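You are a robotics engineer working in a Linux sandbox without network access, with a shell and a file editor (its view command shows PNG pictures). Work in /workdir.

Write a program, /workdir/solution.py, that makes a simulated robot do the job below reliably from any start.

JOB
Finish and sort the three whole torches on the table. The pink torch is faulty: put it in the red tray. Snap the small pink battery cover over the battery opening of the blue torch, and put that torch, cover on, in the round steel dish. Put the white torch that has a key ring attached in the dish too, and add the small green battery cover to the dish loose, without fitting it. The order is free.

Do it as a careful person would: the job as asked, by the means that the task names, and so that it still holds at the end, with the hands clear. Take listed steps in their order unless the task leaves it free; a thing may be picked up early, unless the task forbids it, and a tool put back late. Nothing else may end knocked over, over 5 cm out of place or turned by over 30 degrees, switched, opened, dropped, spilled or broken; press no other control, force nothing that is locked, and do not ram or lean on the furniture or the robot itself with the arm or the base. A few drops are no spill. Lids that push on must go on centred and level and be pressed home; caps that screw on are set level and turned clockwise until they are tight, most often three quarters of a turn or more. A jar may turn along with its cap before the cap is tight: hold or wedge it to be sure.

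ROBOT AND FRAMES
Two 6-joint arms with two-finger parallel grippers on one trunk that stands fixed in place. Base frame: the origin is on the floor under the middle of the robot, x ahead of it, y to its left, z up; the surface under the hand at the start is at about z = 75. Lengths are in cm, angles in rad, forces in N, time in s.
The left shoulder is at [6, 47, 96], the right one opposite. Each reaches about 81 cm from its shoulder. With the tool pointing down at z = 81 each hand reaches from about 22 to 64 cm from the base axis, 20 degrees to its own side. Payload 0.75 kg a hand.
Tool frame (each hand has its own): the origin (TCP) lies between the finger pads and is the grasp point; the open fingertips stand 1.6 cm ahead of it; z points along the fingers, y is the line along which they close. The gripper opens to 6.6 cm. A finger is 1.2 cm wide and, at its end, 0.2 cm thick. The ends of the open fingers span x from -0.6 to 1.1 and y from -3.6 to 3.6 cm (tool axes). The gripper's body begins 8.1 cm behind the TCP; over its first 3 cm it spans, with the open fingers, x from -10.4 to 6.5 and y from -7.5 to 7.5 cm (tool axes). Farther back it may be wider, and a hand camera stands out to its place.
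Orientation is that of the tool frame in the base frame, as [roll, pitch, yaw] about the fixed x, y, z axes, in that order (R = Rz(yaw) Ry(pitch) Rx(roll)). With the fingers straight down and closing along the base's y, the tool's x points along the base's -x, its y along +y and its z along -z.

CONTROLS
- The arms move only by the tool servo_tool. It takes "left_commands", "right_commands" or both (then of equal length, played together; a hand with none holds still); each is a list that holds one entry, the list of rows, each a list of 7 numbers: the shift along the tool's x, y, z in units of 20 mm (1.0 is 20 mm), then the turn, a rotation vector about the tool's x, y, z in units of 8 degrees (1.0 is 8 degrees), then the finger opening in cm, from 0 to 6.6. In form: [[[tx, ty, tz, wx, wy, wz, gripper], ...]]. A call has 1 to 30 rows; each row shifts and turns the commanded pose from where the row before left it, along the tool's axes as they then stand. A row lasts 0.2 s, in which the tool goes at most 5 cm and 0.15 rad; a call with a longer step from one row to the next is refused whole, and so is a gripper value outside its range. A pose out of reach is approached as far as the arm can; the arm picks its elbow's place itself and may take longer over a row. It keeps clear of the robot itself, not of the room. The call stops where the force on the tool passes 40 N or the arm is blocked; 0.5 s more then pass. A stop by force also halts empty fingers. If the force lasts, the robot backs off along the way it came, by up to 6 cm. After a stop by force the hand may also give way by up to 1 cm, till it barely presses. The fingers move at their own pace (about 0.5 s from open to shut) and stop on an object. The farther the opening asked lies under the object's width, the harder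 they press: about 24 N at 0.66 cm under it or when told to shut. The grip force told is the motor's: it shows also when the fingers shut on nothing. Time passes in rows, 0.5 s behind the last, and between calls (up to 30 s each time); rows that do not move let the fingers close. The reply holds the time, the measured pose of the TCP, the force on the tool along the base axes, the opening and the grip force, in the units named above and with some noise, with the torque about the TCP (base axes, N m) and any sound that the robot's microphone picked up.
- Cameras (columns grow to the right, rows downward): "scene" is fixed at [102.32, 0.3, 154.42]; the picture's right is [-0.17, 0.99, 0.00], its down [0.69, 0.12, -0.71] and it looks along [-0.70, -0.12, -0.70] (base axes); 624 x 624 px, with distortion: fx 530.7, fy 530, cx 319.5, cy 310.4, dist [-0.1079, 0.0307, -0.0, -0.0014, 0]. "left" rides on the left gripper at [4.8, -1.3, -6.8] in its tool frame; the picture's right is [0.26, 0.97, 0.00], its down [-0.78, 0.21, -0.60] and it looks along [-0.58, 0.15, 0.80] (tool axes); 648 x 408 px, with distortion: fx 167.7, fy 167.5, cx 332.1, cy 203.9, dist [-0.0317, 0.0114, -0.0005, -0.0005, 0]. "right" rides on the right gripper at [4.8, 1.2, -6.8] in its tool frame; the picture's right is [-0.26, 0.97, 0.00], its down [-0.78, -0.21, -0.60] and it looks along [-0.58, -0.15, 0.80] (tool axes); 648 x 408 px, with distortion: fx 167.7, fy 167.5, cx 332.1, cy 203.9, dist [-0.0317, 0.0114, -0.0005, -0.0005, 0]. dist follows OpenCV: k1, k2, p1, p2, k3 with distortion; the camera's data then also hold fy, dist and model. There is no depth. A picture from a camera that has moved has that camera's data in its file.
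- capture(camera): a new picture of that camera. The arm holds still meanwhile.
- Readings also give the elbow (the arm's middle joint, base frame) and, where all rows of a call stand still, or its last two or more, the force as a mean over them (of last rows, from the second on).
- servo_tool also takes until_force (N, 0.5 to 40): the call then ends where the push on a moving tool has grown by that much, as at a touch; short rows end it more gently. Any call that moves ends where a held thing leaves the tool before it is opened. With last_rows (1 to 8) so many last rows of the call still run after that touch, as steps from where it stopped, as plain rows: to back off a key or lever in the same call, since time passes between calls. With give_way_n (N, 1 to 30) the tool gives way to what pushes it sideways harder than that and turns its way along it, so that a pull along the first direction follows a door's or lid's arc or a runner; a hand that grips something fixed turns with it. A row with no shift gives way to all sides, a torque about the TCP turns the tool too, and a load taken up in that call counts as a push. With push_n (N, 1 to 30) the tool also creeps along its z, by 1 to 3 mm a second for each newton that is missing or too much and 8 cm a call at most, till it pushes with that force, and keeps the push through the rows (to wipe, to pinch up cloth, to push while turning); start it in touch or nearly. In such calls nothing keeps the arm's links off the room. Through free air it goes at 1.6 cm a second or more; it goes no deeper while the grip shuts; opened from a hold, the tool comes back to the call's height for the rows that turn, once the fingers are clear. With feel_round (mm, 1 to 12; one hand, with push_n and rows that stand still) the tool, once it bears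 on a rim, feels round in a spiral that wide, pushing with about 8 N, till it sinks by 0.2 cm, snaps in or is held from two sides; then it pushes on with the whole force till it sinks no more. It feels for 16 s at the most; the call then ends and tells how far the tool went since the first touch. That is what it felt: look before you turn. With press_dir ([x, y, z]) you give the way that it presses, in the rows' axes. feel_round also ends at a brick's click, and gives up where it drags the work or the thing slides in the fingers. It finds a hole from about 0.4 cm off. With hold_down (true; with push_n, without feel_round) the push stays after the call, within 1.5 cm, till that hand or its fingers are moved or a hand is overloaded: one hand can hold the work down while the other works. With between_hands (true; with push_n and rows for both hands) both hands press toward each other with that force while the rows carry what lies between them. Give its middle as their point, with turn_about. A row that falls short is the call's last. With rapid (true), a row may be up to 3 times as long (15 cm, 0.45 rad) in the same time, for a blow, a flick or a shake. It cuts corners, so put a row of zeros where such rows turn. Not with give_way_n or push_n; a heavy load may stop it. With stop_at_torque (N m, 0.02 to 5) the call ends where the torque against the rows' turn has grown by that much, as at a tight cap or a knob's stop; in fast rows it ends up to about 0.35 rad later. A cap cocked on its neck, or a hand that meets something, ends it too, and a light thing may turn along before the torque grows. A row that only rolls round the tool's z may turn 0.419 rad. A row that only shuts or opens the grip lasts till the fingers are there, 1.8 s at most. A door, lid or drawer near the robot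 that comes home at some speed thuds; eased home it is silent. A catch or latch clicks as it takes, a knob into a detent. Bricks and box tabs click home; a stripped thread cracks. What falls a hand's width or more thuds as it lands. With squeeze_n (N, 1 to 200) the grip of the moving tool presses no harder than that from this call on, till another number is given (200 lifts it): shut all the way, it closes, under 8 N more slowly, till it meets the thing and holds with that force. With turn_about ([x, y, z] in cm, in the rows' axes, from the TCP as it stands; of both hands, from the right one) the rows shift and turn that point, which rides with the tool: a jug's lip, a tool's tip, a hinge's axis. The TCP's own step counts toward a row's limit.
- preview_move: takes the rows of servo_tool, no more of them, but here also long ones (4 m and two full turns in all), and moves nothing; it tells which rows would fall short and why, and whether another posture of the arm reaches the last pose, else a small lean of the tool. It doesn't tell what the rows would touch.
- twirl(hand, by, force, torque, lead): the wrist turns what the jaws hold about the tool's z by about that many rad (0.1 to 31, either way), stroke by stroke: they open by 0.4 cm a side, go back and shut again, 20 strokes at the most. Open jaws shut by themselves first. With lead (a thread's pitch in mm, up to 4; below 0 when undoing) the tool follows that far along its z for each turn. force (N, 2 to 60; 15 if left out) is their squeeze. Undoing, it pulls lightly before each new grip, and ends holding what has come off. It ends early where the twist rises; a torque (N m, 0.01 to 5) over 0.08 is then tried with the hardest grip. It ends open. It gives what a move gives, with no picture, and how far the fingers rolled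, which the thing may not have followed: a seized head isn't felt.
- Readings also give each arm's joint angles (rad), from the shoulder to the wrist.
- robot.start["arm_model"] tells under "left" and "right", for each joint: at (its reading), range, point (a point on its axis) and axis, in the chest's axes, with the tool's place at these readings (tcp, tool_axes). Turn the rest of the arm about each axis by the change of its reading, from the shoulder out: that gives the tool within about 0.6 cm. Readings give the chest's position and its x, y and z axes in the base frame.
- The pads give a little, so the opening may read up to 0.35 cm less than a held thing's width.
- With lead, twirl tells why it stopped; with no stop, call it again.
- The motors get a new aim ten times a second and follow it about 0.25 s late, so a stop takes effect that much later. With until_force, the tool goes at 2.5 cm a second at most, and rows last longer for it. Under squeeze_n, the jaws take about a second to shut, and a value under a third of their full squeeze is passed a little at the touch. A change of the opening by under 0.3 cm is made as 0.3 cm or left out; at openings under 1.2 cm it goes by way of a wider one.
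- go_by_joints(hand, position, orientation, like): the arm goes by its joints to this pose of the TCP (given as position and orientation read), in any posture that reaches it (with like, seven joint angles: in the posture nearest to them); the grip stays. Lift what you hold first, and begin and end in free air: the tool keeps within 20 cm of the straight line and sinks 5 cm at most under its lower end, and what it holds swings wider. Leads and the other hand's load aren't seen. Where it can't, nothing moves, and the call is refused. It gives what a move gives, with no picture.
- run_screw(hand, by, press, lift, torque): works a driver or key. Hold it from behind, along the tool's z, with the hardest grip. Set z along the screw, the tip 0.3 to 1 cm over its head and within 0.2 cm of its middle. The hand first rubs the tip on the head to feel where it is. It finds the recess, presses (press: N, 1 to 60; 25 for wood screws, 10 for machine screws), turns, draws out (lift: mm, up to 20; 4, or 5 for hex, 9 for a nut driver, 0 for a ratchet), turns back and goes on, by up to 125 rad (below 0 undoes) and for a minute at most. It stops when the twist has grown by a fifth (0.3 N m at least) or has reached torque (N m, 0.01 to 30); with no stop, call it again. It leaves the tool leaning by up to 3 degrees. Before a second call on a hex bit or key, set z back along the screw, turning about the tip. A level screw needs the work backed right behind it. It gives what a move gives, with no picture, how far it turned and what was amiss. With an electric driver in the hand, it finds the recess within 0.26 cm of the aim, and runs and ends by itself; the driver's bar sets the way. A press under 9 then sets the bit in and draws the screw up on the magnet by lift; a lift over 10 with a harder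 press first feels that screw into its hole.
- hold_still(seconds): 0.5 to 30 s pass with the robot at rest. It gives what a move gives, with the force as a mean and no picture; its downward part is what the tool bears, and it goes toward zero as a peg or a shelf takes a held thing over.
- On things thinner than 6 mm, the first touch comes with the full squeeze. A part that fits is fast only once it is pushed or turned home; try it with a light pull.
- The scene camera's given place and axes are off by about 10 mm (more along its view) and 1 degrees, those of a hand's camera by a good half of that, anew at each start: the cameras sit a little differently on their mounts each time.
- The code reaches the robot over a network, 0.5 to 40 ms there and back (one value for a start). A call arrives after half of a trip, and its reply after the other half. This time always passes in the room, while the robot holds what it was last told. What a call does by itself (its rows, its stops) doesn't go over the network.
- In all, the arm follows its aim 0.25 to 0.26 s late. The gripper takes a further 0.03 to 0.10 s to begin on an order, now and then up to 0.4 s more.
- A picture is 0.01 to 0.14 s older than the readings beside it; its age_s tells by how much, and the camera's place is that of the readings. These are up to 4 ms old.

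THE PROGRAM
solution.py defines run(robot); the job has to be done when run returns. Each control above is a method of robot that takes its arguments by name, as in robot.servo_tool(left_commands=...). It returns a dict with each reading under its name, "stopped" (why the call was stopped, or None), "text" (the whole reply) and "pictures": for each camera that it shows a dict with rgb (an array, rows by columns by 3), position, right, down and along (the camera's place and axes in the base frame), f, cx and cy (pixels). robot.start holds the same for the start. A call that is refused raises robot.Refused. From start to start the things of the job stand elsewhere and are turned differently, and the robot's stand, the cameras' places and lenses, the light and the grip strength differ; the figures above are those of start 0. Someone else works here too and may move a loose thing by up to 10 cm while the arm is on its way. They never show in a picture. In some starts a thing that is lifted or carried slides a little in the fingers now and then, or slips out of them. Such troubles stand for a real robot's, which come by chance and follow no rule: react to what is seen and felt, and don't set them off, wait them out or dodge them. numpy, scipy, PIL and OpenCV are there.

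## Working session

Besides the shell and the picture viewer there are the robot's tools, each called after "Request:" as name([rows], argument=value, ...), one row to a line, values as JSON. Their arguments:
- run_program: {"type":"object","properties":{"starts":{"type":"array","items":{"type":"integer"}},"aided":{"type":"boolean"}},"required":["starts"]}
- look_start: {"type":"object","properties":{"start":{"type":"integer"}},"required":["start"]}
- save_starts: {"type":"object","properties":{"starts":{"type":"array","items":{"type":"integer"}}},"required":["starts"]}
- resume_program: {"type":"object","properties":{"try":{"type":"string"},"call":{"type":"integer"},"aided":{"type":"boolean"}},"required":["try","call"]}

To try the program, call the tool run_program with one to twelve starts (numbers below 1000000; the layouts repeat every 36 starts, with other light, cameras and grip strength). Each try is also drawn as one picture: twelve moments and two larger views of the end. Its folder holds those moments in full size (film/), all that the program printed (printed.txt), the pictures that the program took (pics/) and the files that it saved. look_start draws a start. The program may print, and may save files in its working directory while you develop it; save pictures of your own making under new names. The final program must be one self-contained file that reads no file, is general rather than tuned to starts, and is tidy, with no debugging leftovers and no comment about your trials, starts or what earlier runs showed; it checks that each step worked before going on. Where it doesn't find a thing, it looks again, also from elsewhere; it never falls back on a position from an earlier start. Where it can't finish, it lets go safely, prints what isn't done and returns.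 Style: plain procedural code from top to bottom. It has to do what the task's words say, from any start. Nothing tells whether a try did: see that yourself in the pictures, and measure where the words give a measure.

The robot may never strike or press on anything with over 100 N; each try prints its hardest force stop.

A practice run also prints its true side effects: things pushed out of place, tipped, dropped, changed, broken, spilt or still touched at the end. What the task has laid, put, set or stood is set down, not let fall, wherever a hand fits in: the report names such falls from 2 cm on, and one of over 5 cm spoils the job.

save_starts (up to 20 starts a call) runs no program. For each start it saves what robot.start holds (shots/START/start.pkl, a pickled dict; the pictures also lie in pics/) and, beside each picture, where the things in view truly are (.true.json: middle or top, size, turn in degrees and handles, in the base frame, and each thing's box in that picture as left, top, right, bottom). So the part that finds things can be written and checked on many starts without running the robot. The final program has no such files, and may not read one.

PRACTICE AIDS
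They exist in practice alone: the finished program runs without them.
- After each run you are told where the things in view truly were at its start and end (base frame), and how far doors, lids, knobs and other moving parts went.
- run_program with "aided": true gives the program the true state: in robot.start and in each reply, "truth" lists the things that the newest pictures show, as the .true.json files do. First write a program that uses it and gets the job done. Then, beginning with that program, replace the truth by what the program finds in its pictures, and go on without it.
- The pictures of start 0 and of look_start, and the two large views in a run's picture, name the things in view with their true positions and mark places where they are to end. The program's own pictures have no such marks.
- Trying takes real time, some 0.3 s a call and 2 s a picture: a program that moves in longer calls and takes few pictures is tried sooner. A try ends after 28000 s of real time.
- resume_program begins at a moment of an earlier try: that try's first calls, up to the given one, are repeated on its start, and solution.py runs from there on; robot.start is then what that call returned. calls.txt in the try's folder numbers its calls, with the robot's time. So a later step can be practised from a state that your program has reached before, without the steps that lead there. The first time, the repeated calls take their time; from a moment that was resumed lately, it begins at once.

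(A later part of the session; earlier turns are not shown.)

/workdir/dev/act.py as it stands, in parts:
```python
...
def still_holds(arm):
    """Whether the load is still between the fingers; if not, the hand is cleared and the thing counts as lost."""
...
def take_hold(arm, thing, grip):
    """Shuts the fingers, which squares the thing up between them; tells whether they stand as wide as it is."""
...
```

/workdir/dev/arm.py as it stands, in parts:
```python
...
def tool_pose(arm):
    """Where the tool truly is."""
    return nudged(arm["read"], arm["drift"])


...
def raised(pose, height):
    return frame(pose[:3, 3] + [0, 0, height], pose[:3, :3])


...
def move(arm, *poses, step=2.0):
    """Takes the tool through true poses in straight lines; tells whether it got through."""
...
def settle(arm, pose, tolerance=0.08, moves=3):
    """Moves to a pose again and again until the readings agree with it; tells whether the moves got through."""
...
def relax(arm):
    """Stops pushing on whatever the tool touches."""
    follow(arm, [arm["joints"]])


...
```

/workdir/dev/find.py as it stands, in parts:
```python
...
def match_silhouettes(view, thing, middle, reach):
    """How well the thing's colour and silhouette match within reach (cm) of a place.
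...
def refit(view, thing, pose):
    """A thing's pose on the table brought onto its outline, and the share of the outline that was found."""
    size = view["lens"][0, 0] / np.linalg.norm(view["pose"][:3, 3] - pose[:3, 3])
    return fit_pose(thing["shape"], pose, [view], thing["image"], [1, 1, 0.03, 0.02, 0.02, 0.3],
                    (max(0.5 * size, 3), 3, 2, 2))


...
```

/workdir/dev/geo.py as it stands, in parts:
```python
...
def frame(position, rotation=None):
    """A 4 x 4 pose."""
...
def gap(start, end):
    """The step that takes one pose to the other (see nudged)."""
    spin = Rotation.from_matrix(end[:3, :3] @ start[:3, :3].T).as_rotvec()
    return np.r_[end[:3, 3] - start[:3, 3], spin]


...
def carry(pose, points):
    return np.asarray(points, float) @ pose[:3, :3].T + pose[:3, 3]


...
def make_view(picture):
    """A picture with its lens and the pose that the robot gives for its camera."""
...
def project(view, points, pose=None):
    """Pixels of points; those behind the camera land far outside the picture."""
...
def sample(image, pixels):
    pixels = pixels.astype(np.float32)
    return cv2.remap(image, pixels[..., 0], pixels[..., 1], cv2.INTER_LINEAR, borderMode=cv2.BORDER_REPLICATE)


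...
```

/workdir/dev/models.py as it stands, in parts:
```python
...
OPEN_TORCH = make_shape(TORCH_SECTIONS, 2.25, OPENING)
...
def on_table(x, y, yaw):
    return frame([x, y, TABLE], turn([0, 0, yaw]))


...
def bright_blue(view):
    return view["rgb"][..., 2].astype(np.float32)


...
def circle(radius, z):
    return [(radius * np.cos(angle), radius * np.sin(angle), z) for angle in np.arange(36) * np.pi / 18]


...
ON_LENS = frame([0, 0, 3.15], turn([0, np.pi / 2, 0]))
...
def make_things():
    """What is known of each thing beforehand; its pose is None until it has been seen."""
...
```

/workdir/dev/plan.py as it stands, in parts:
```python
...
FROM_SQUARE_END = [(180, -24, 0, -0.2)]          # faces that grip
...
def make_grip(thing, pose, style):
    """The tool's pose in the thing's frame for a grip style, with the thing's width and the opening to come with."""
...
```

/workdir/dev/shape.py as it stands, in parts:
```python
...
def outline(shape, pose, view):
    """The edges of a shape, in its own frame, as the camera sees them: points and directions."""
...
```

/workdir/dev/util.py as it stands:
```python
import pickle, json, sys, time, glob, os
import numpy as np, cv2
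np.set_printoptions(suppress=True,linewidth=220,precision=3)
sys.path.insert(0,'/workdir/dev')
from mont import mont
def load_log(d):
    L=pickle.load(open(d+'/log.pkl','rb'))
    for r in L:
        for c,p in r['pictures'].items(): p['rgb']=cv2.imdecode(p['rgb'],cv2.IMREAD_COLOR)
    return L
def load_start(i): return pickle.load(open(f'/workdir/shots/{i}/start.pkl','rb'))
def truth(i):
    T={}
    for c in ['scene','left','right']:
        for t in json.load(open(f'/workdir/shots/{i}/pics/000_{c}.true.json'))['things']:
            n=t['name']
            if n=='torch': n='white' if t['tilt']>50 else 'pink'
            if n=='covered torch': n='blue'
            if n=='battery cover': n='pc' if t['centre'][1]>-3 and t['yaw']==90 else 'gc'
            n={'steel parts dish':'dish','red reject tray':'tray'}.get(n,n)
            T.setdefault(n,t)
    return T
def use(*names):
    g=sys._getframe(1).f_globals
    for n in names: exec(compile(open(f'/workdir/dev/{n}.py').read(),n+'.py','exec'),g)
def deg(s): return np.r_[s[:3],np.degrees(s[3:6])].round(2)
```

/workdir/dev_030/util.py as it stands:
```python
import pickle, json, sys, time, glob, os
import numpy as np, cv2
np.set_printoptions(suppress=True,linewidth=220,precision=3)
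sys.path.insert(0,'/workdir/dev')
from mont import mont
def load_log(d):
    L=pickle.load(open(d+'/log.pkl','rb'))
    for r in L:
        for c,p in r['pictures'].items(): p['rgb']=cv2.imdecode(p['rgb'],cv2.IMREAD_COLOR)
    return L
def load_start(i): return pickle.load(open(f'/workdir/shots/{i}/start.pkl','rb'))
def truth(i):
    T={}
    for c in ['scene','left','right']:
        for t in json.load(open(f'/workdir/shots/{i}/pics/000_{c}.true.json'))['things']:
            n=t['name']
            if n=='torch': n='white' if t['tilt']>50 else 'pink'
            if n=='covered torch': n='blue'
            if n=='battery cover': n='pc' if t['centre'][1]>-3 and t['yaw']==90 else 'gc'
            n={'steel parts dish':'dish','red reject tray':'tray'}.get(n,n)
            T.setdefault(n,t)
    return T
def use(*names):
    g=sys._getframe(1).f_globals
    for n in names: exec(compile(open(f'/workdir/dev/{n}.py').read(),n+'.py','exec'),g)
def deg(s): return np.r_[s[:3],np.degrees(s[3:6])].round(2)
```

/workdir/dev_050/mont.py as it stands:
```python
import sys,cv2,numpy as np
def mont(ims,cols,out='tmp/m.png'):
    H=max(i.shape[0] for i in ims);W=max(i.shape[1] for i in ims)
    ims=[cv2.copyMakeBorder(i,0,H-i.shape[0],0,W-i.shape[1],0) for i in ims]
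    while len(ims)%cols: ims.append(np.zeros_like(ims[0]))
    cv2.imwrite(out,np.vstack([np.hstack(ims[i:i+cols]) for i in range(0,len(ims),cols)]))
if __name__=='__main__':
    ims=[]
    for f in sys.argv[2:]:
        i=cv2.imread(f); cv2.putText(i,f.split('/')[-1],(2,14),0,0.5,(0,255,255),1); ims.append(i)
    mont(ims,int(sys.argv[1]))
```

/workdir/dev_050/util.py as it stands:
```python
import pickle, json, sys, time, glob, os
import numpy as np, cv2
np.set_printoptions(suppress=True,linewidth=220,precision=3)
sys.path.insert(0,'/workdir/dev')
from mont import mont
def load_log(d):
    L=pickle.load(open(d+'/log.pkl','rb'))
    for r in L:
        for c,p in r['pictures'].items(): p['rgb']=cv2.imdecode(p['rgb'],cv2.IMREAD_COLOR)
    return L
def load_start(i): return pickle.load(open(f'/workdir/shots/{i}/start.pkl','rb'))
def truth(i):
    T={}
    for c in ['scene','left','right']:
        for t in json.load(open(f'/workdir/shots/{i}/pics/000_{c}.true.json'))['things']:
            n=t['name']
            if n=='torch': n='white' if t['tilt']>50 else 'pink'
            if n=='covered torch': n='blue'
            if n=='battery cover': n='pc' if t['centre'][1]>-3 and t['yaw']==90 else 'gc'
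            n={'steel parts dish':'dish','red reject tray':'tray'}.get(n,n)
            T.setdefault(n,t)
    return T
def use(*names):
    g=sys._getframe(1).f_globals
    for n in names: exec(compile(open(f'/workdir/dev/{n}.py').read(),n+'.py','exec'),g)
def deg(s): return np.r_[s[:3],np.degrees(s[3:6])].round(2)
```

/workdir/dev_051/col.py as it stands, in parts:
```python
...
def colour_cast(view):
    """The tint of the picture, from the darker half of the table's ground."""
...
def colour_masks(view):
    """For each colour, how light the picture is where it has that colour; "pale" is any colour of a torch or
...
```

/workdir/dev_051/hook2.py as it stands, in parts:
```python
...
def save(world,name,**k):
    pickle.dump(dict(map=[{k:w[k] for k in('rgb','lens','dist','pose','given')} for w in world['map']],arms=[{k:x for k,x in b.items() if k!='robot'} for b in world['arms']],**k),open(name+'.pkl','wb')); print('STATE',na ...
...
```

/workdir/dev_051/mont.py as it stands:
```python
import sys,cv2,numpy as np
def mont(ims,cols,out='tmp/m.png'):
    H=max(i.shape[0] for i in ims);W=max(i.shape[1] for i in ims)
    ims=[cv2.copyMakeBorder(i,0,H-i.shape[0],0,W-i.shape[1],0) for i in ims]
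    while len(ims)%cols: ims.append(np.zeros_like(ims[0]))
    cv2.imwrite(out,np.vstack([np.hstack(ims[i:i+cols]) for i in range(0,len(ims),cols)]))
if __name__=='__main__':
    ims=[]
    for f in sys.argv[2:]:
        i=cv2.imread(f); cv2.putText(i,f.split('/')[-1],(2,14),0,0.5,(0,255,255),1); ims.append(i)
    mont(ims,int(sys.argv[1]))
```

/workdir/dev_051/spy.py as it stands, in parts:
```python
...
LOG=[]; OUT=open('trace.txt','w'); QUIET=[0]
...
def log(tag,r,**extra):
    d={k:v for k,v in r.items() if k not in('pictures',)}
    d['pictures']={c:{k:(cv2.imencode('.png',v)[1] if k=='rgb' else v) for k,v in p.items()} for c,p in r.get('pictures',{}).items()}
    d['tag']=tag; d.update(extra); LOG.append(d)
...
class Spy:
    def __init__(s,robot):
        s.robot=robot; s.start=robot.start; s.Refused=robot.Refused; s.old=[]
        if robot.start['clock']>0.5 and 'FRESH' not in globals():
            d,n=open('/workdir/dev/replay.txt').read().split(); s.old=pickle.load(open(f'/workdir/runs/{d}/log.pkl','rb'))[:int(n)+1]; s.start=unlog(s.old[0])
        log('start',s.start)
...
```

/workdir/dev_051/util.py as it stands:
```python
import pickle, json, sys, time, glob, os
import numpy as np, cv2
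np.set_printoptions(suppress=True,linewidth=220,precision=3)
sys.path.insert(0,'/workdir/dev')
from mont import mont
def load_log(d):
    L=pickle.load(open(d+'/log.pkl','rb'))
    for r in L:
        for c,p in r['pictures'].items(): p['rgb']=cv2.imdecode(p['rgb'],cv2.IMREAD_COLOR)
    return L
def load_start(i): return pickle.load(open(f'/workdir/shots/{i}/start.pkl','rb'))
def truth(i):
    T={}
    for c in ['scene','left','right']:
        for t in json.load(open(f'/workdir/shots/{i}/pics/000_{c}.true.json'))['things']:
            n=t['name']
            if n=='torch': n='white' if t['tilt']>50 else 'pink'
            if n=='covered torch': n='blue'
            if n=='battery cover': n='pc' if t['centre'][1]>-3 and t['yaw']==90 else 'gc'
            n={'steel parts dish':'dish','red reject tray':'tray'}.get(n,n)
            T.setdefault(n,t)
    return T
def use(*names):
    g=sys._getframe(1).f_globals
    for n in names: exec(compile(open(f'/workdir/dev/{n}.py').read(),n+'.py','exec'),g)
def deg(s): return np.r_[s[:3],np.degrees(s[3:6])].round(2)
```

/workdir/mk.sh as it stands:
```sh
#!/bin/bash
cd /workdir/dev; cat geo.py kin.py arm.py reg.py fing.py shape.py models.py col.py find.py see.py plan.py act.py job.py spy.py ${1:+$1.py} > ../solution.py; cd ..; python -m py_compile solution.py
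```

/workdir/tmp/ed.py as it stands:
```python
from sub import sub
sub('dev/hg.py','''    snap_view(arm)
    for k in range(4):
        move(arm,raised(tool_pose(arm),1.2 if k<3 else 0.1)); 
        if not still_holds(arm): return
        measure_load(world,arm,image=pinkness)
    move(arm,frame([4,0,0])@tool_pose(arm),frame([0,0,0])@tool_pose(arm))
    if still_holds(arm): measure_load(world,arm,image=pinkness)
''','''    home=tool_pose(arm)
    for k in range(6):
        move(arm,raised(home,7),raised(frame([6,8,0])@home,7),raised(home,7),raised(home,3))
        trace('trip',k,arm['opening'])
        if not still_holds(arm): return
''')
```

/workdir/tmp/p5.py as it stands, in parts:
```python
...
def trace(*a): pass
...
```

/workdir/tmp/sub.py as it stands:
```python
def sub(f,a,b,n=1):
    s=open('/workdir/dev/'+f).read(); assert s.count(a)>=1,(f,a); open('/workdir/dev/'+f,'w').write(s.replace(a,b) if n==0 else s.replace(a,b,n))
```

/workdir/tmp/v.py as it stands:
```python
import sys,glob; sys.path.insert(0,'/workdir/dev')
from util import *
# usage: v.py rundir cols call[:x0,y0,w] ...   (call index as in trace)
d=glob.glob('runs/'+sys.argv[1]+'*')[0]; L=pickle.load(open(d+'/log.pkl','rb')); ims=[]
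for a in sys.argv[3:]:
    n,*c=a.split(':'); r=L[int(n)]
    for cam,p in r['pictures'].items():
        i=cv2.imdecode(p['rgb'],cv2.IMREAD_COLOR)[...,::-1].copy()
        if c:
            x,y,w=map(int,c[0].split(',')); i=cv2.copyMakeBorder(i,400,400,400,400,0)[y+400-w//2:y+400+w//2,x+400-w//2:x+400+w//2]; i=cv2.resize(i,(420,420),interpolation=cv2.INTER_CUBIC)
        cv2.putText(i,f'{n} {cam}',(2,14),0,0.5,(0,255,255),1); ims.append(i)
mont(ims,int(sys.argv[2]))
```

Request:
resume_program(try="055_start16", call=165)

```text
start 16: the program ran to its end; ended at 375 s after 16 calls; force stops 0; side effects: blue torch is still touched; blue torch/cap is still touched; picture: runs/060_start16/film.png
truly, at the start (base frame, cm): torch middle [46.9, 17.9, 76.5], turned 156.0 degrees; red reject tray middle [28.9, 29.7, 76.7], turned -144.0 degrees; covered torch middle [29.1, -7.4, 76.5], turned -95.0 degrees; steel parts dish middle [49.9, -19.4, 76.7], turned 115.0 degrees; battery cover middle [28.5, -15.9, 75.2], turned 111.0 degrees; torch middle [64.9, -22.9, 76.2], turned -69.0 degrees; battery cover middle [35.0, 10.0, 75.2], turned 90.0 degrees; mating upper half middle [57.0, 13.8, 75.7], turned 41.0 degrees; lower shell middle [58.5, 9.9, 75.7], turned 71.0 degrees; light module middle [58.4, 3.9, 75.7], turned -131.0 degrees; mating upper half middle [63.0, 9.4, 75.7], turned -166.0 degrees; mating upper half middle [64.9, 13.5, 75.5], turned 161.0 degrees; light module middle [58.1, -1.9, 75.5], turned -96.0 degrees; light module middle [61.6, 2.3, 75.7], turned -106.0 degrees; mating upper half middle [64.1, 6.4, 75.9], turned 112.0 degrees; mating upper half middle [67.3, 7.9, 77.3], turned 121.0 degrees
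truly, at the end (base frame, cm): torch middle [27.4, 27.8, 76.6], turned 130.0 degrees; red reject tray middle [28.9, 29.7, 76.7], turned -144.0 degrees; covered torch middle [32.0, -1.7, 76.5], turned 90.0 degrees; steel parts dish middle [49.7, -19.4, 76.7], turned 115.0 degrees; torch middle [49.4, -17.5, 76.8], turned 11.0 degrees; battery cover middle [35.2, 9.7, 78.7], turned 90.0 degrees; mating upper half middle [57.0, 13.8, 75.7], turned 41.0 degrees; lower shell middle [58.5, 9.9, 75.7], turned 71.0 degrees; light module middle [58.4, 3.9, 75.7], turned -131.0 degrees; light module middle [58.1, -1.9, 75.5], turned -96.0 degrees; light module middle [61.6, 2.3, 75.7], turned -106.0 degrees; mating upper half middle [63.0, 9.4, 75.7], turned -166.0 degrees; light module middle [62.3, -0.5, 75.7], turned 59.0 degrees; mating upper half middle [64.1, 6.4, 75.9], turned 112.0 degrees; light module middle [62.0, -5.9, 75.5], turned -80.0 degrees; mating upper half middle [64.9, 13.5, 75.5], turned 161.0 degrees
```

```bash
cd /workdir; cat runs/060_start16/trace.txt | cut -c1-170
```

```text
2 above [ 0.07  0.02 -0.39  0.   -0.    0.4 ] [-0.2 -0.8 -1.6]
3 pressed [0.02 0.04 0.01 0.1  0.1  0.6 ] [-1.5  2.6  4.3]
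4 relaxed [0.02 0.04 0.   0.   0.1  0.4 ] [-2.7  1.9  1.1]
5  shut 1.1 1.27 [-0.03 -0.   -0.02  0.   -0.   -0.  ]
5 held [0.   0.04 0.   0.   0.1  0.5 ] [-2.3  4.  -0.4] 23.6
8  load True 0.37 [ 0.34 -0.01 -0.04 -0.    0.1   0.  ]
10  load True 0.5 [ 0.    0.    0.05 -0.    0.3  -0.  ]
12  load True 0.38 [ 0.25  0.02 -0.01 -0.    0.6  -0.  ]
14  load True 0.33 [ 0.35  0.02  0.02 -0.    0.4  -0.  ]
16  load True 0.36 [ 0.29 -0.01 -0.02 -0.    0.5  -0.  ]
```

```bash
cd /workdir; sed -i "s#'dev/hg.py'#'hg.py'#" tmp/ed.py; python tmp/ed.py; ./mk.sh hg; tail -3 dev/hg.py
```

```text
    except Exception: traceback.print_exc(file=OUT)
    pickle.dump(LOG,open('log.pkl','wb'))
VAR=(0.25,True,0)
```

Request:
resume_program(try="055_start16", call=165)

```text
start 16: the program ran to its end; ended at 374 s after 9 calls; force stops 0; side effects: blue torch is still touched; picture: runs/061_start16/film.png
truly, at the start (base frame, cm): torch middle [46.9, 17.9, 76.5], turned 156.0 degrees; red reject tray middle [28.9, 29.7, 76.7], turned -144.0 degrees; covered torch middle [29.1, -7.4, 76.5], turned -95.0 degrees; steel parts dish middle [49.9, -19.4, 76.7], turned 115.0 degrees; battery cover middle [28.5, -15.9, 75.2], turned 111.0 degrees; torch middle [64.9, -22.9, 76.2], turned -69.0 degrees; battery cover middle [35.0, 10.0, 75.2], turned 90.0 degrees; mating upper half middle [57.0, 13.8, 75.7], turned 41.0 degrees; lower shell middle [58.5, 9.9, 75.7], turned 71.0 degrees; light module middle [58.4, 3.9, 75.7], turned -131.0 degrees; mating upper half middle [63.0, 9.4, 75.7], turned -166.0 degrees; mating upper half middle [64.9, 13.5, 75.5], turned 161.0 degrees; light module middle [58.1, -1.9, 75.5], turned -96.0 degrees; light module middle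 [61.6, 2.3, 75.7], turned -106.0 degrees; mating upper half middle [64.1, 6.4, 75.9], turned 112.0 degrees; mating upper half middle [67.3, 7.9, 77.3], turned 121.0 degrees
truly, at the end (base frame, cm): torch middle [27.4, 27.8, 76.6], turned 130.0 degrees; red reject tray middle [28.9, 29.7, 76.7], turned -144.0 degrees; covered torch middle [32.0, -1.7, 76.5], turned 90.0 degrees; steel parts dish middle [49.7, -19.4, 76.7], turned 115.0 degrees; torch middle [49.4, -17.5, 76.8], turned 11.0 degrees; battery cover middle [37.7, 14.1, 75.2], turned 82.0 degrees; mating upper half middle [57.0, 13.8, 75.7], turned 41.0 degrees; light module middle [58.1, -1.9, 75.5], turned -96.0 degrees; lower shell middle [58.5, 9.9, 75.7], turned 71.0 degrees; light module middle [58.4, 3.9, 75.7], turned -131.0 degrees; light module middle [62.0, -5.9, 75.5], turned -80.0 degrees; light module middle [62.3, -0.5, 75.7], turned 59.0 degrees; mating upper half middle [63.0, 9.4, 75.7], turned -166.0 degrees; light module middle [61.6, 2.3, 75.7], turned -106.0 degrees; mating upper half middle [64.9, 13.5, 75.5], turned 161.0 degrees; mating upper half middle [64.1, 6.4, 75.9], turned 112.0 degrees
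```

```bash
cd /workdir; cat runs/061_start16/trace.txt | cut -c1-170; sed -i 's/^VAR=.*/VAR=(0.6,False,0)/' dev/hg.py; ./mk.sh hg
```

```text
2 above [ 0.05  0.02 -0.39  0.1  -0.1   0.3 ] [ 0.8 -1.8 -1.9]
3 pressed [ 0.    0.03  0.01  0.2  -0.    0.4 ] [-0.6  2.9  4.4]
4 relaxed [0.   0.04 0.   0.2  0.1  0.4 ] [-2.6  2.   0.9]
5  shut 1.1 1.27 [-0.04 -0.   -0.02  0.   -0.2  -0.  ]
5 held [-0.02  0.04  0.    0.1   0.    0.4 ] [-2.1  1.5 -0.2] 24.3
6 trip 0 1.1
7 !! heard: thud | stopped in row 9 (left hand): the held thing left the tool; the commanded pose is now the measured one
7 trip 1 0.0
7 lost pink cover 0.0
```

Request:
resume_program(try="055_start16", call=165)

```text
start 16: the program ran to its end; ended at 368 s after 7 calls; force stops 0; side effects: blue torch is still touched; picture: runs/062_start16/film.png
truly, at the start (base frame, cm): torch middle [46.9, 17.9, 76.5], turned 156.0 degrees; red reject tray middle [28.9, 29.7, 76.7], turned -144.0 degrees; covered torch middle [29.1, -7.4, 76.5], turned -95.0 degrees; steel parts dish middle [49.9, -19.4, 76.7], turned 115.0 degrees; battery cover middle [28.5, -15.9, 75.2], turned 111.0 degrees; torch middle [64.9, -22.9, 76.2], turned -69.0 degrees; battery cover middle [35.0, 10.0, 75.2], turned 90.0 degrees; mating upper half middle [57.0, 13.8, 75.7], turned 41.0 degrees; lower shell middle [58.5, 9.9, 75.7], turned 71.0 degrees; light module middle [58.4, 3.9, 75.7], turned -131.0 degrees; mating upper half middle [63.0, 9.4, 75.7], turned -166.0 degrees; mating upper half middle [64.9, 13.5, 75.5], turned 161.0 degrees; light module middle [58.1, -1.9, 75.5], turned -96.0 degrees; light module middle [61.6, 2.3, 75.7], turned -106.0 degrees; mating upper half middle [64.1, 6.4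, 75.9], turned 112.0 degrees; mating upper half middle [67.3, 7.9, 77.3], turned 121.0 degrees
truly, at the end (base frame, cm): torch middle [27.4, 27.8, 76.6], turned 130.0 degrees; red reject tray middle [28.9, 29.7, 76.7], turned -144.0 degrees; covered torch middle [32.0, -1.7, 76.5], turned 90.0 degrees; steel parts dish middle [49.7, -19.4, 76.7], turned 115.0 degrees; torch middle [49.4, -17.5, 76.8], turned 11.0 degrees; battery cover middle [34.9, 13.5, 75.2], turned 35.0 degrees; mating upper half middle [57.0, 13.8, 75.7], turned 41.0 degrees; lower shell middle [58.5, 9.9, 75.7], turned 71.0 degrees; light module middle [58.1, -1.9, 75.5], turned -96.0 degrees; light module middle [58.4, 3.9, 75.7], turned -131.0 degrees; mating upper half middle [63.0, 9.4, 75.7], turned -166.0 degrees; light module middle [62.0, -5.9, 75.5], turned -80.0 degrees; mating upper half middle [64.9, 13.5, 75.5], turned 161.0 degrees; light module middle [62.3, -0.5, 75.7], turned 59.0 degrees; light module middle [61.6, 2.3, 75.7], turned -106.0 degrees; mating upper half middle [64.1, 6.4, 75.9], turned 112.0 degrees
```

```bash
cd /workdir; cat runs/062_start16/trace.txt | cut -c1-170; sed -i 's/^VAR=.*/VAR=(0.45,False,5)/' dev/hg.py; ./mk.sh hg
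```

```text
2 above [ 0.03 -0.01 -0.36 -0.    0.1   0.3 ] [ 2.9 -3.3 -1.8]
3 pressed [-0.12  0.04  0.02  0.1   0.2   0.1 ] [-6.6  8.6  9.1]
4  shut 1.1 1.27 [-0.03  0.   -0.04 -0.   -0.1  -0.  ]
4 held [-0.2   0.17 -0.04  0.5   0.6   0.1 ] [-3.6  4.4  5.7] 24.2
5 !! heard: thud | stopped in row 12 (left hand): the held thing left the tool; the commanded pose is now the measured one
5 trip 0 0.0
5 lost pink cover 0.0
```

Request:
resume_program(try="055_start16", call=165)

```text
start 16: the program ran to its end; ended at 394 s after 11 calls; force stops 0; side effects: blue torch is still touched; blue torch/cap is still touched; picture: runs/063_start16/film.png
truly, at the start (base frame, cm): torch middle [46.9, 17.9, 76.5], turned 156.0 degrees; red reject tray middle [28.9, 29.7, 76.7], turned -144.0 degrees; covered torch middle [29.1, -7.4, 76.5], turned -95.0 degrees; steel parts dish middle [49.9, -19.4, 76.7], turned 115.0 degrees; battery cover middle [28.5, -15.9, 75.2], turned 111.0 degrees; torch middle [64.9, -22.9, 76.2], turned -69.0 degrees; battery cover middle [35.0, 10.0, 75.2], turned 90.0 degrees; mating upper half middle [57.0, 13.8, 75.7], turned 41.0 degrees; lower shell middle [58.5, 9.9, 75.7], turned 71.0 degrees; light module middle [58.4, 3.9, 75.7], turned -131.0 degrees; mating upper half middle [63.0, 9.4, 75.7], turned -166.0 degrees; mating upper half middle [64.9, 13.5, 75.5], turned 161.0 degrees; light module middle [58.1, -1.9, 75.5], turned -96.0 degrees; light module middle [61.6, 2.3, 75.7], turned -106.0 degrees; mating upper half middle [64.1, 6.4, 75.9], turned 112.0 degrees; mating upper half middle [67.3, 7.9, 77.3], turned 121.0 degrees
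truly, at the end (base frame, cm): torch middle [27.4, 27.8, 76.6], turned 130.0 degrees; red reject tray middle [28.9, 29.7, 76.7], turned -144.0 degrees; covered torch middle [32.0, -1.7, 76.5], turned 90.0 degrees; steel parts dish middle [49.7, -19.4, 76.7], turned 115.0 degrees; torch middle [49.4, -17.5, 76.8], turned 11.0 degrees; battery cover middle [35.2, 10.1, 78.3], turned 88.0 degrees; mating upper half middle [57.0, 13.8, 75.7], turned 41.0 degrees; lower shell middle [58.5, 9.9, 75.7], turned 71.0 degrees; light module middle [58.4, 3.9, 75.7], turned -131.0 degrees; light module middle [58.1, -1.9, 75.5], turned -96.0 degrees; light module middle [61.6, 2.3, 75.7], turned -106.0 degrees; mating upper half middle [63.0, 9.4, 75.7], turned -166.0 degrees; light module middle [62.3, -0.5, 75.7], turned 59.0 degrees; mating upper half middle [64.1, 6.4, 75.9], turned 112.0 degrees; light module middle [62.0, -5.9, 75.5], turned -80.0 degrees; mating upper half middle [64.9, 13.5, 75.5], turned 161.0 degrees
```

```bash
cd /workdir; cat runs/063_start16/trace.txt | cut -c1-170
```

```text
2 above [ 0.03 -0.01 -0.36 -0.    0.1   0.3 ] [ 2.9 -3.3 -1.8]
3 pressed [-0.16  0.19 -0.06  0.5   0.4   0.1 ] [-7.8  6.3  3. ]
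5  shut 1.15 1.27 [-0.21  0.   -0.03 -0.   -0.5  -0.  ]
5 held [-0.18  0.17 -0.04  0.4   0.5   0.2 ] [-2.7  4.4  1.5] 7.9
6 trip 0 1.15
7 trip 1 1.15
8 trip 2 1.15
9 trip 3 1.15
10 trip 4 1.15
11 trip 5 1.15
```

```bash
cd /workdir; grep -n "hollow" runs/055_start22/trace.txt runs/055_start18/trace.txt runs/055_start20/trace.txt | head; cat > dev/hg.py <<'EOF'

_hollowness=hollowness
def hollowness(view,pose):
    if len(LOG)==AT+1: save(WORLD[0],'pregrip'); raise Done
    return _hollowness(view,pose)
def grip_test(world,arm,thing,style,depth,rel,squeeze):
    grip=make_grip(thing,thing['pose'],style); tool=thing['pose']@grip['tool']
    settle(arm,raised(tool,0.4),moves=2); trace('above',gap(tool_pose(arm),tool),arm['force'])
    move(arm,raised(tool,-depth)); trace('pressed',gap(tool_pose(arm),tool),arm['force'])
    if rel: relax(arm); trace('relaxed',gap(tool_pose(arm),tool),arm['force'])
    if squeeze:
        arm['robot'].servo_tool(**{arm['side']+'_commands':[[[0,0,0,0,0,0,0]]*8]},squeeze_n=squeeze)
    take_hold(arm,thing,grip); trace('held',gap(tool_pose(arm),tool),arm['force'],LOG[-1][arm['side']+'_grasp_force'])
    home=tool_pose(arm)
    for k in range(10):
        move(arm,raised(home,7),raised(frame([6,8,0])@home,7),raised(home,7),raised(home,3))
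        trace('trip',k,arm['opening'])
        if not still_holds(arm): return
def after(world):
    grip_test(world,world['arms'][0],world['things']['pink cover'],FROM_SQUARE_END[0],0.25,True,0)
AT=141
EOF
echo "055_start18 141" > dev/replay.txt; ./mk.sh hg
```

```text
runs/055_start22/trace.txt:41:63  hollow 0.003
runs/055_start22/trace.txt:125:195  hollow 0.0
runs/055_start18/trace.txt:41:62  hollow 0.0
runs/055_start18/trace.txt:104:141  hollow 0.0
runs/055_start20/trace.txt:42:63  hollow 0.006
runs/055_start20/trace.txt:59:82  hollow 0.0
runs/055_start20/trace.txt:77:101  hollow 0.0
runs/055_start20/trace.txt:162:226  hollow 0.0
runs/055_start20/trace.txt:201:280  hollow 0.0
runs/055_start20/trace.txt:221:299  hollow 0.0
```

Request:
resume_program(try="055_start18", call=141)

```text
start 18: the program ran to its end; ended at 391 s after 15 calls; force stops 0; side effects: blue torch is still touched; blue torch/cap is still touched; picture: runs/064_start18/film.png
truly, at the start (base frame, cm): torch middle [44.8, -0.1, 76.5], turned -176.0 degrees; red reject tray middle [33.2, 16.8, 76.7], turned -111.0 degrees; covered torch middle [24.0, -10.8, 76.5], turned 133.0 degrees; steel parts dish middle [46.3, -21.2, 76.7], turned -115.0 degrees; battery cover middle [28.4, -38.7, 75.2], turned 177.0 degrees; torch middle [59.9, -27.9, 76.2], turned -69.0 degrees; battery cover middle [30.0, 5.0, 75.2], turned 90.0 degrees; mating upper half middle [52.0, 8.8, 75.7], turned 41.0 degrees; lower shell middle [53.5, 4.9, 75.7], turned 71.0 degrees; light module middle [53.4, -1.1, 75.7], turned -131.0 degrees; light module middle [53.1, -7.0, 75.5], turned -96.0 degrees; mating upper half middle [58.0, 4.3, 75.7], turned -166.0 degrees; light module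 middle [56.6, -2.7, 75.7], turned -106.0 degrees; mating upper half middle [59.1, 1.3, 75.9], turned 112.0 degrees; mating upper half middle [59.9, 8.5, 75.5], turned 161.0 degrees; light module middle [57.3, -5.5, 75.7], turned 59.0 degrees
truly, at the end (base frame, cm): torch middle [34.9, 17.7, 76.6], turned -52.0 degrees; red reject tray middle [33.2, 16.8, 76.7], turned -111.0 degrees; covered torch middle [32.2, -3.4, 76.5], turned 89.0 degrees; steel parts dish middle [46.3, -21.2, 76.7], turned -115.0 degrees; battery cover middle [45.8, -19.0, 75.6], turned -135.0 degrees; torch middle [46.1, -20.6, 76.7], turned 16.0 degrees; battery cover middle [29.8, 5.1, 78.2], turned 91.0 degrees; light module middle [53.1, -7.0, 75.5], turned -96.0 degrees; light module middle [53.4, -1.1, 75.7], turned -131.0 degrees; mating upper half middle [52.0, 8.8, 75.7], turned 41.0 degrees; lower shell middle [53.5, 4.9, 75.7], turned 71.0 degrees; light module middle [56.6, -2.7, 75.7], turned -106.0 degrees; light module middle [57.3, -5.5, 75.7], turned 59.0 degrees; light module middle [57.0, -10.9, 75.5], turned -80.0 degrees; mating upper half middle [58.0, 4.3, 75.7], turned -166.0 degrees; mating upper half middle [59.1, 1.3, 75.9], turned 112.0 degrees
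truly, parts that move: press lever turns from 0 (shut) to 100 (open) degrees: -0 at the start, -0 to -0 on the way, -0 at the end; press ram slides from 0 (shut) to 52 (open) mm: -0 at the start, -0 to -0 on the way, -0 at the end; tuck box lid turns from 0 (shut) to 150 (open) degrees: -0 at the start, -0 to -0 on the way, -0 at the end; screwdriver run key slides from 0 (shut) to 2 (open) mm: -0 at the start, -0 to -0 on the way, -0 at the end
```

```bash
cd /workdir; awk '$1>=141' runs/064_start18/trace.txt | cut -c1-170
```

```text
141  near True True 1.0 <[30.24  4.78 74.93] [-0. -1. 90.]>
141 STATE pregrip
143 above [ 0.05  0.02 -0.43  0.1   0.   -0.  ] [-2.3  2.6 -1.1]
144 pressed [ 0.01  0.1   0.02  0.1  -0.   -0.2 ] [-2.6  3.8  2.6]
145 relaxed [ 0.    0.13 -0.01  0.3   0.   -0.  ] [-1.4  1.2  0.1]
146  shut 1.08 1.27 [-0.13 -0.   -0.05 -0.   -0.3   0.  ]
146 held [-0.06  0.11 -0.01  0.3   0.1   0.2 ] [ 1.2 -2.5  0.2] 28.2
147 trip 0 1.08
148 trip 1 1.08
149 trip 2 1.08
150 trip 3 1.08
151 trip 4 1.08
152 trip 5 1.08
153 trip 6 1.08
154 trip 7 1.08
155 trip 8 1.08
156 trip 9 1.08
156 real time 91
```

```bash
cd /workdir; python tmp/v.py 055_start19 3 56 58 62 && cp tmp/m.png tmp/m1.png; python tmp/v.py 055_start20 3 170 176 201; python -c "
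from PIL import Image
a=Image.open('tmp/m1.png');b=Image.open('tmp/m.png');c=Image.new('RGB',(a.width,a.height+b.height));c.paste(a,(0,0));c.paste(b,(0,a.height));c.save('tmp/m.png')"; sed -n '/^15[0-9]/,/^176/p' runs/055_start20/trace.txt | cut -c1-150 | tail -32
```

```text
151  at [ 0.05  0.05  0.03 -0.1  -0.1   0.1 ]
152  shut 2.16 2.36 [-0.05 -0.   -0.06  0.    0.   -0.  ]
152 set down blue torch <[38.    2.   78.15] [165.  90.   0.]>
155  load True 0.8 [-0.03  0.01  0.    0.   -0.    0.1 ]
159  load False 0.72 [-0.03  0.    0.   -0.7   0.    0.1 ]
170 confirm blue torch 0.24 True <[38.86  2.49 78.26] [ 66.  88. -84.]>
173   sight blue torch 0.77 <[37.81  1.8  78.15] [-20.  89. 174.]>
176 confirm blue torch 0.1 True <[38.92  1.72 78.15] [ -17.   89. -180.]>
```

View /workdir/tmp/m.png

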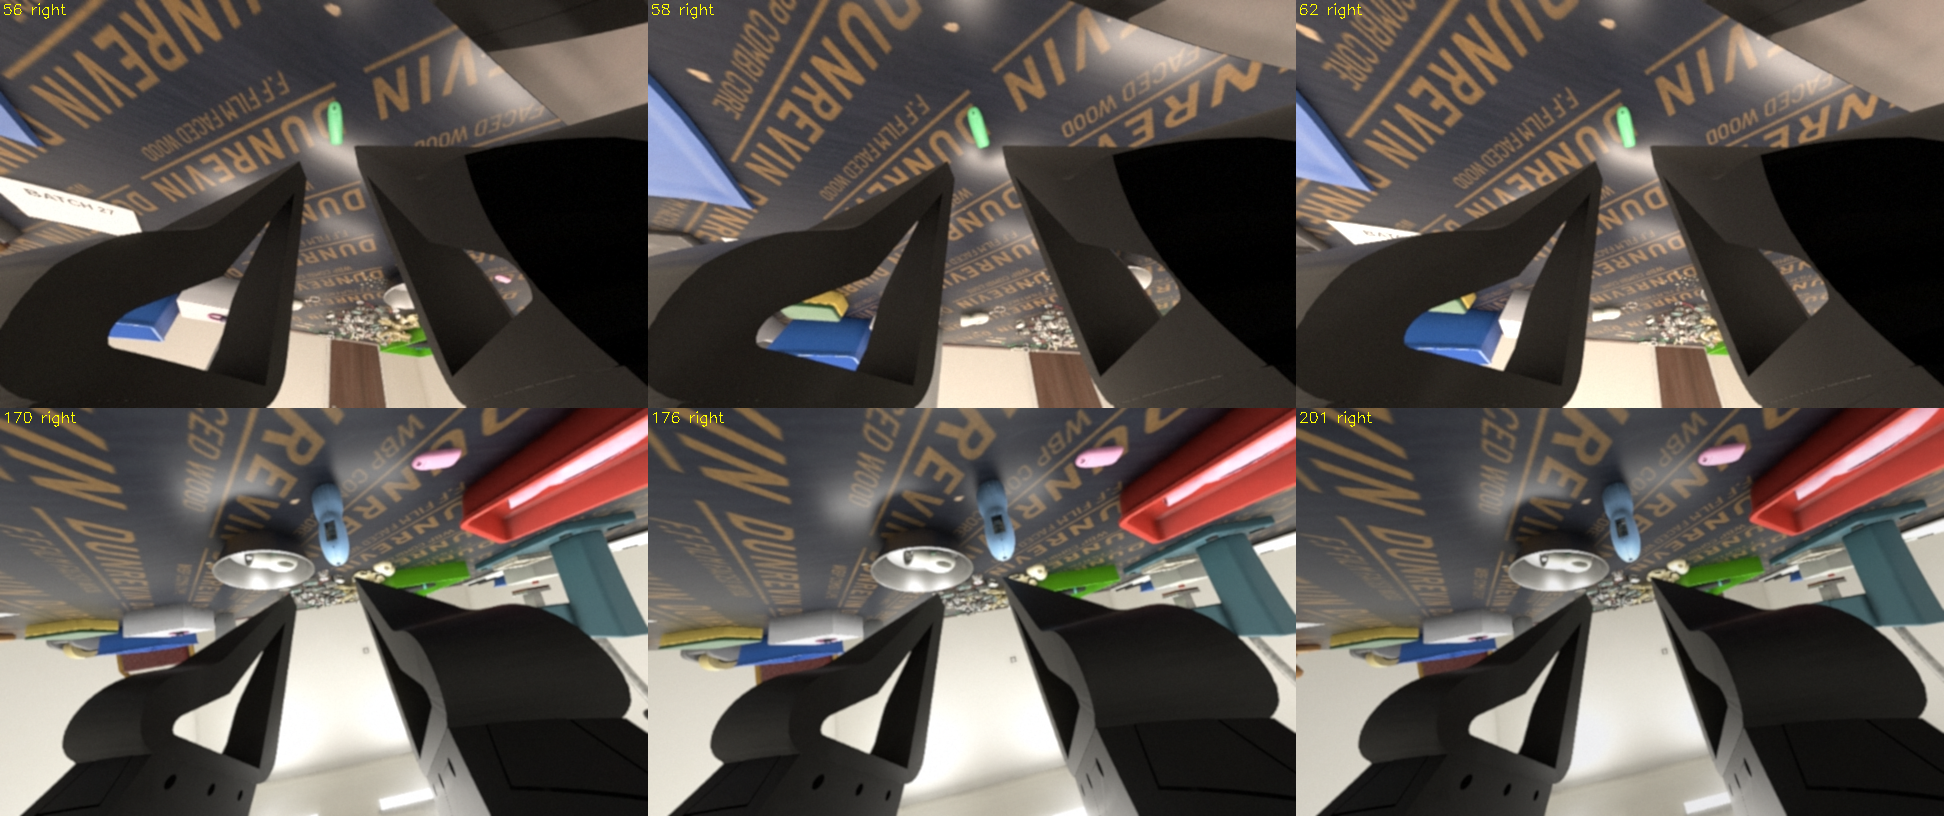

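```bash
cd /workdir; cat dev/util.py; cat dev/reg.py; cat tmp/e1.py | head -40
```

```text
import pickle, json, sys, time, glob, os
import numpy as np, cv2
np.set_printoptions(suppress=True,linewidth=220,precision=3)
sys.path.insert(0,'/workdir/dev')
from mont import mont
def load_log(d):
    L=pickle.load(open(d+'/log.pkl','rb'))
    for r in L:
        for c,p in r['pictures'].items(): p['rgb']=cv2.imdecode(p['rgb'],cv2.IMREAD_COLOR)
    return L
def load_start(i): return pickle.load(open(f'/workdir/shots/{i}/start.pkl','rb'))
def truth(i):
    T={}
    for c in ['scene','left','right']:
        for t in json.load(open(f'/workdir/shots/{i}/pics/000_{c}.true.json'))['things']:
            n=t['name']
            if n=='torch': n='white' if t['tilt']>50 else 'pink'
            if n=='covered torch': n='blue'
            if n=='battery cover': n='pc' if t['centre'][1]>-3 and t['yaw']==90 else 'gc'
            n={'steel parts dish':'dish','red reject tray':'tray'}.get(n,n)
            T.setdefault(n,t)
    return T
def use(*names):
    g=sys._getframe(1).f_globals
    for n in names: exec(compile(open(f'/workdir/dev/{n}.py').read(),n+'.py','exec'),g)
def deg(s): return np.r_[s[:3],np.degrees(s[3:6])].round(2)


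# ---------------------------------------------------------------- locating cameras by the table's print

def print_of(view):
    """The warm print of the table against its cool ground; glare and grey things cancel out."""
    if "print" not in view:
        rgb = view["rgb"].astype(np.float32)
        view["print"] = cv2.GaussianBlur(np.clip(rgb[..., 0] - rgb[..., 2], -30, 110), (0, 0), 0.6)
    return view["print"]


def top_view(view, grid):
    """The print seen from straight above, and the size (cm) of a pixel there: infinite where unseen."""
    pixels = project(view, grid)
    cell = grid[1, 0, 0] - grid[0, 0, 0]
    du, dv = np.gradient(pixels[..., 0], cell), np.gradient(pixels[..., 1], cell)
    area = np.abs(du[0] * dv[1] - du[1] * dv[0])
    spread = np.sqrt(du[0] ** 2 + du[1] ** 2 + dv[0] ** 2 + dv[1] ** 2)
    coarse = spread / np.maximum(area, 1e-6)
    seen = inside(view, pixels)
    if "hidden" in view:
        seen &= sample(view["hidden"], pixels) == 0
    image = sample(print_of(view), pixels)
    image = image - cv2.GaussianBlur(image, (0, 0), 1.5 / cell)
    return image, np.where(seen, coarse, np.inf)


def match_views(view, other, search):
    """Pixel pairs that show the same bit of table in both views, looked for within `search` cm."""
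    height = min(view["pose"][2, 3], other["pose"][2, 3]) - TABLE
    cell = float(np.clip(height / 130, 0.08, 0.2))
    lower = view if view["pose"][2, 3] < other["pose"][2, 3] else other
    middle = lower["pose"][:2, 3] + 0.4 * height * lower["pose"][:2, 2]
    count = int(2 * min(2.0 * height, 45) / cell)
    grid = level_grid(middle - count * cell / 2, (count, count), cell, TABLE)
    image, coarse = top_view(view, grid)
    other_image, other_coarse = top_view(other, grid)
    half, reach = 16, int(search / cell) + 2
    window = np.ones((2 * half + 1, 2 * half + 1), np.uint8)
    usable = cv2.erode((np.maximum(coarse, other_coarse) < 0.6).astype(np.uint8), window)
    here, there = [], []
    for i in range(half + reach, count - half - reach, 18):
        for j in range(half + reach, count - half - reach, 18):
            patch = image[i - half:i + half + 1, j - half:j + half + 1]
            if not usable[i, j] or patch.std() < 5:
                continue
            wide = half + reach
            score = cv2.matchTemplate(other_image[i - wide:i + wide + 1, j - wide:j + wide + 1], patch,
                                      cv2.TM_CCOEFF_NORMED)
            a, b = np.unravel_index(score.argmax(), score.shape)
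            if score[a, b] < 0.65 or not (0 < a < 2 * reach and 0 < b < 2 * reach):
                continue
            peak = score[a - 1:a + 2, b - 1:b + 2].astype(float)
            mixed = (peak[0, 0] + peak[2, 2] - peak[0, 2] - peak[2, 0]) / 4
            bend = -np.array([[peak[0, 1] + peak[2, 1] - 2 * peak[1, 1], mixed],
                              [mixed, peak[1, 0] + peak[1, 2] - 2 * peak[1, 1]]])
            weak, strong = np.linalg.eigvalsh(bend)
            if weak < 0.1 * strong or weak <= 0:
                continue
            fine = np.linalg.solve(bend, [(peak[2, 1] - peak[0, 1]) / 2, (peak[1, 2] - peak[1, 0]) / 2])
            here.append(grid[i, j])
            there.append(grid[i, j] + cell * np.array([a - reach + fine[0], b - reach + fine[1], 0]))
    if not here:
        return np.zeros((0, 2)), np.zeros((0, 2))
    return project(view, np.array(here)), project(other, np.array(there))


def transfer_errors(view, pose, other_pose, pixels, other_rays):
    """How far (px) table points seen by another camera land from their matches in the view."""
    return project(view, on_level(other_pose, other_rays, TABLE), pose) - pixels


def robust(errors, scale):
    """Errors rescaled so that their squares add up to a Cauchy loss."""
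    size2 = (errors ** 2).sum(-1, keepdims=True) / scale ** 2 + 1e-9
    return (errors / scale * np.sqrt(np.log1p(size2) / size2)).ravel()


def locate(view, others, search):
    """Refines the view's pose against views already located; returns how many matches agree with it."""
    agreeing = 0
    for reach, scale in ((search, 3.0), (min(search, 1.0), 1.0), (0.3, 0.5)):
        pixels, points = [], []
        for other in others:
            here, there = match_views(view, other, reach)
            if len(here):
                pixels.append(here)
                points.append(on_level(other["pose"], rays(other, there), TABLE))
        if sum(map(len, pixels)) < 10:
            return 0
        pixels, points = np.vstack(pixels), np.vstack(points)
        start, first = view["pose"], np.zeros(6)
        if reach > 1.0:
            found, spin, shift, _ = cv2.solvePnPRansac(points, pixels, view["lens"], view["dist"],
                                                       iterationsCount=1000, reprojectionError=3.0,
                                                       flags=cv2.SOLVEPNP_SQPNP)
            if found:
                first = gap(start, inv(frame(shift.ravel(), turn(spin.ravel()))))
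            if np.linalg.norm(first[:3]) > 6 or np.linalg.norm(first[3:]) > 0.25:
                first = np.zeros(6)

        def misfit(step):
            errors = project(view, points, nudged(start, step)) - pixels
            return np.r_[robust(errors, scale), step[:3] / 2, step[3:] / 0.1]

        view["pose"] = nudged(start, least_squares(misfit, first, x_scale=[1, 1, 1, .05, .05, .05], method="lm").x)
        agreeing = int((np.linalg.norm(project(view, points) - pixels, axis=1) < 1.0).sum())
    return agreeing


def adjust(views, slack):
    """Refines all poses together, so that the table comes out level; slack holds each view's
    likely distance from its given pose (cm and rad)."""
    pairs = []
    for i, view in enumerate(views):
        for j in range(i):
            here, there = match_views(view, views[j], 0.4)
            if len(here) >= 10:
                pairs.append((i, j, here, there, rays(view, here), rays(views[j], there)))
    for _ in range(8):
        normal, slope = np.zeros((6 * len(views),) * 2), np.zeros(6 * len(views))
        for i, view in enumerate(views):
            weight = np.repeat(slack[i], 3) ** -2.0
            normal[6 * i:6 * i + 6, 6 * i:6 * i + 6] += np.diag(weight)
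            slope[6 * i:6 * i + 6] += weight * gap(view["given"], view["pose"])
        for i, j, here, there, rays_here, rays_there in pairs:
            def errors(step):
                one, two = nudged(views[i]["pose"], step[:6]), nudged(views[j]["pose"], step[6:])
                forth = transfer_errors(views[i], one, two, here, rays_there)
                back = transfer_errors(views[j], two, one, there, rays_here)
                return forth, back

            forth, back = errors(np.zeros(12))
            coarser = ((forth ** 2).sum(1) < (back ** 2).sum(1))[:, None]
            now = np.where(coarser, forth, back)
            weight = np.repeat(1 / (0.3 ** 2 + (now ** 2).sum(1)), 2) / 4
            jacobian = np.array([(np.where(coarser, *errors(step)) - now).ravel() / 1e-5
                                 for step in np.eye(12) * 1e-5]).T
            index = np.r_[6 * i:6 * i + 6, 6 * j:6 * j + 6]
            normal[np.ix_(index, index)] += jacobian.T @ (weight[:, None] * jacobian)
            slope[index] += jacobian.T @ (weight * now.ravel())
        for view, step in zip(views, np.linalg.solve(normal, -slope).reshape(-1, 6)):
            view["pose"] = nudged(view["pose"], step)
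    return pairs
import sys,re,glob; sys.path.insert(0,'dev')
from util import *
use('geo','kin','arm','reg','fing')
src=open('dev/shape.py').read().replace('strength > 10','strength > THR[0]'); THR=[10]; exec(src)
use('models','col','find')
def trace(*a): pass
def blueness(k):
    def f(view):
        rgb=view['rgb'].astype(np.float32); return rgb[...,2]+k*np.maximum(rgb[...,2]-rgb[...,0],0)
    return f
T=make_things()
for d in sorted(glob.glob('runs/05[12]_start*')):
    L=pickle.load(open(d+'/log.pkl','rb')); V=pickle.load(open(d+'/views.pkl','rb'))['views']; name=None; cnt=0
    for l in open(d+'/trace.txt'):
        w=l.split()
        if len(w)<3: continue
        if w[1]=='pick': name=' '.join(w[3:5])
        if w[1]=='confirm': name=' '.join(w[2:4])
        if name!='blue torch' or w[1] not in('near','load','confirm') or int(w[0])>260: continue
        n=int(w[0]); 
        if n not in V: continue
        p=list(L[n]['pictures'].values())[0]; v=make_view(dict(p,rgb=cv2.imdecode(p['rgb'],cv2.IMREAD_COLOR)))
        if w[1]=='load':
            if V[n]['load'] is None: continue
            v['pose']=V[n]['mount']; pose=V[n]['load']; slack=[.3,.1,.3,.05,.1,.05]
        else:
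            x=list(map(float,re.findall(r'-?[\d.]+',l[l.index('<'):]))); pose=frame(x[:3],Rotation.from_euler('xyz',x[3:],degrees=True).as_matrix()); v['pose']=V[n]['pose']; slack=[1,1,.03,.02,.02,.3]
        o=''; ref=None
        for im,thr in((bright_blue,10),(bright_blue,5),(blueness(1),7),(blueness(2),8)):
            THR[0]=thr; q,s=fit_pose(OPEN_TORCH,pose,[v],im,slack,(6,3,2,2))
            ref=q if ref is None else ref
            g=gap(ref,q); away=fit_pose(OPEN_TORCH,pose@frame([2.5,1.5,0]),[v],im,slack,(6,3,2,2))[1]
            o+=' | %.2f %.2f %3.0f (%.2f)'%(s,np.linalg.norm(g[:3]),np.degrees(np.linalg.norm(g[3:])),away)
        if w[1]=='load' or cnt%3==0 or n>190: print(d[5:],n,w[1][:4],o)
        cnt+=1
```

```bash
cd /workdir; cat > tmp/o.py <<'EOF'
import sys,re,glob; sys.path.insert(0,'/workdir/dev')
from util import *
use('geo','kin','arm','reg','fing','shape','models','col','find','see','plan','act','job')
def trace(*a): pass
_c={}
def runlog(d):
    if d not in _c:
        _c.clear(); _c[d]=(pickle.load(open(f'/workdir/runs/{d}/log.pkl','rb')),pickle.load(open(f'/workdir/runs/{d}/views.pkl','rb')))
    return _c[d]
def getview(d,n):
    L,V=runlog(d); cam,p=list(L[n]['pictures'].items())[0]; v=make_view(dict(p,rgb=cv2.imdecode(p['rgb'],cv2.IMREAD_COLOR)))
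    v['pose']=V['map'][0]['pose'] if cam=='scene' else V['views'][n]['pose']; return v
def parse(l):
    x=list(map(float,re.findall(r'-?[\d.]+',l[l.index('<'):l.index('>')]))); return frame(x[:3],Rotation.from_euler('xyz',x[3:],degrees=True).as_matrix())
def crop(v,img,pt,w=60,size=300,poses=(),shape=None):
    c=project(v,np.array(pt,float)); s=size/w
    M=np.float32([[s,0,size/2-s*c[0]],[0,s,size/2-s*c[1]]])
    if img.ndim==2: img=cv2.cvtColor(np.uint8(np.clip(img,0,255)),cv2.COLOR_GRAY2BGR)
    else: img=np.ascontiguousarray(img[...,::-1])
    o=cv2.warpAffine(img,M,(size,size),flags=cv2.INTER_CUBIC)
    for q,col in zip(poses,((0,255,255),(0,0,255),(0,255,0))):
        for p in project(v,carry(q,outline(shape,q,v)[:,:3])): cv2.circle(o,tuple(np.int32(M@[*p,1])),1,col,-1)
    return o
def sp(p): return '%s %s'%(p[:3,3].round(2),np.degrees(Rotation.from_matrix(p[:3,:3]).as_euler('xyz')).round(0)) if p is not None else None
import warnings; warnings.filterwarnings("ignore",message="Gimbal")
EOF
cat > tmp/c1.py <<'EOF'
from o import *
T=make_things(); ims=[]
for n in (56,58,62):
    v=getview('055_start19',n); m=colour_masks(v); print(colour_cast(v)); pt=[30.6,-25.95,75.2]
    ims+=[crop(v,v['rgb'],pt)]+[crop(v,m[k]*255,pt) for k in('green','other','white')]+[crop(v,bright_blue(v),pt)]
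    g,s=match_silhouettes(v,T['green cover'],pt,1.5); print(s.max(), refit(v,T['green cover'],on_table(30.6,-25.95,0.5))[1])
    print(sample(v['rgb'].astype(np.float32),project(v,np.array([[30.6,-25.95,75.3],[31.4,-25.5,75.3],[29.8,-26.4,75.3]]))))
for n in (170,176,201):
    v=getview('055_start20',n); q=on_table(37.9,1.75,np.radians(190))@ON_LENS; p,s=refit(v,T['blue torch'],q); print(sp(p),s,sp(v['pose']))
    ims+=[crop(v,v['rgb'],q[:3,3],110,300,[q,p],OPEN_TORCH)]
mont(ims,5)
EOF
PYTHONPATH=tmp python tmp/c1.py
```

```text
Traceback (most recent call last):
  File "/workdir/tmp/c1.py", line 1, in <module>
    from o import *
  File "/workdir/tmp/o.py", line 2, in <module>
    from util import *
  File "/workdir/dev/util.py", line 2, in <module>
    import numpy as np, cv2
ModuleNotFoundError: No module named 'cv2'
```

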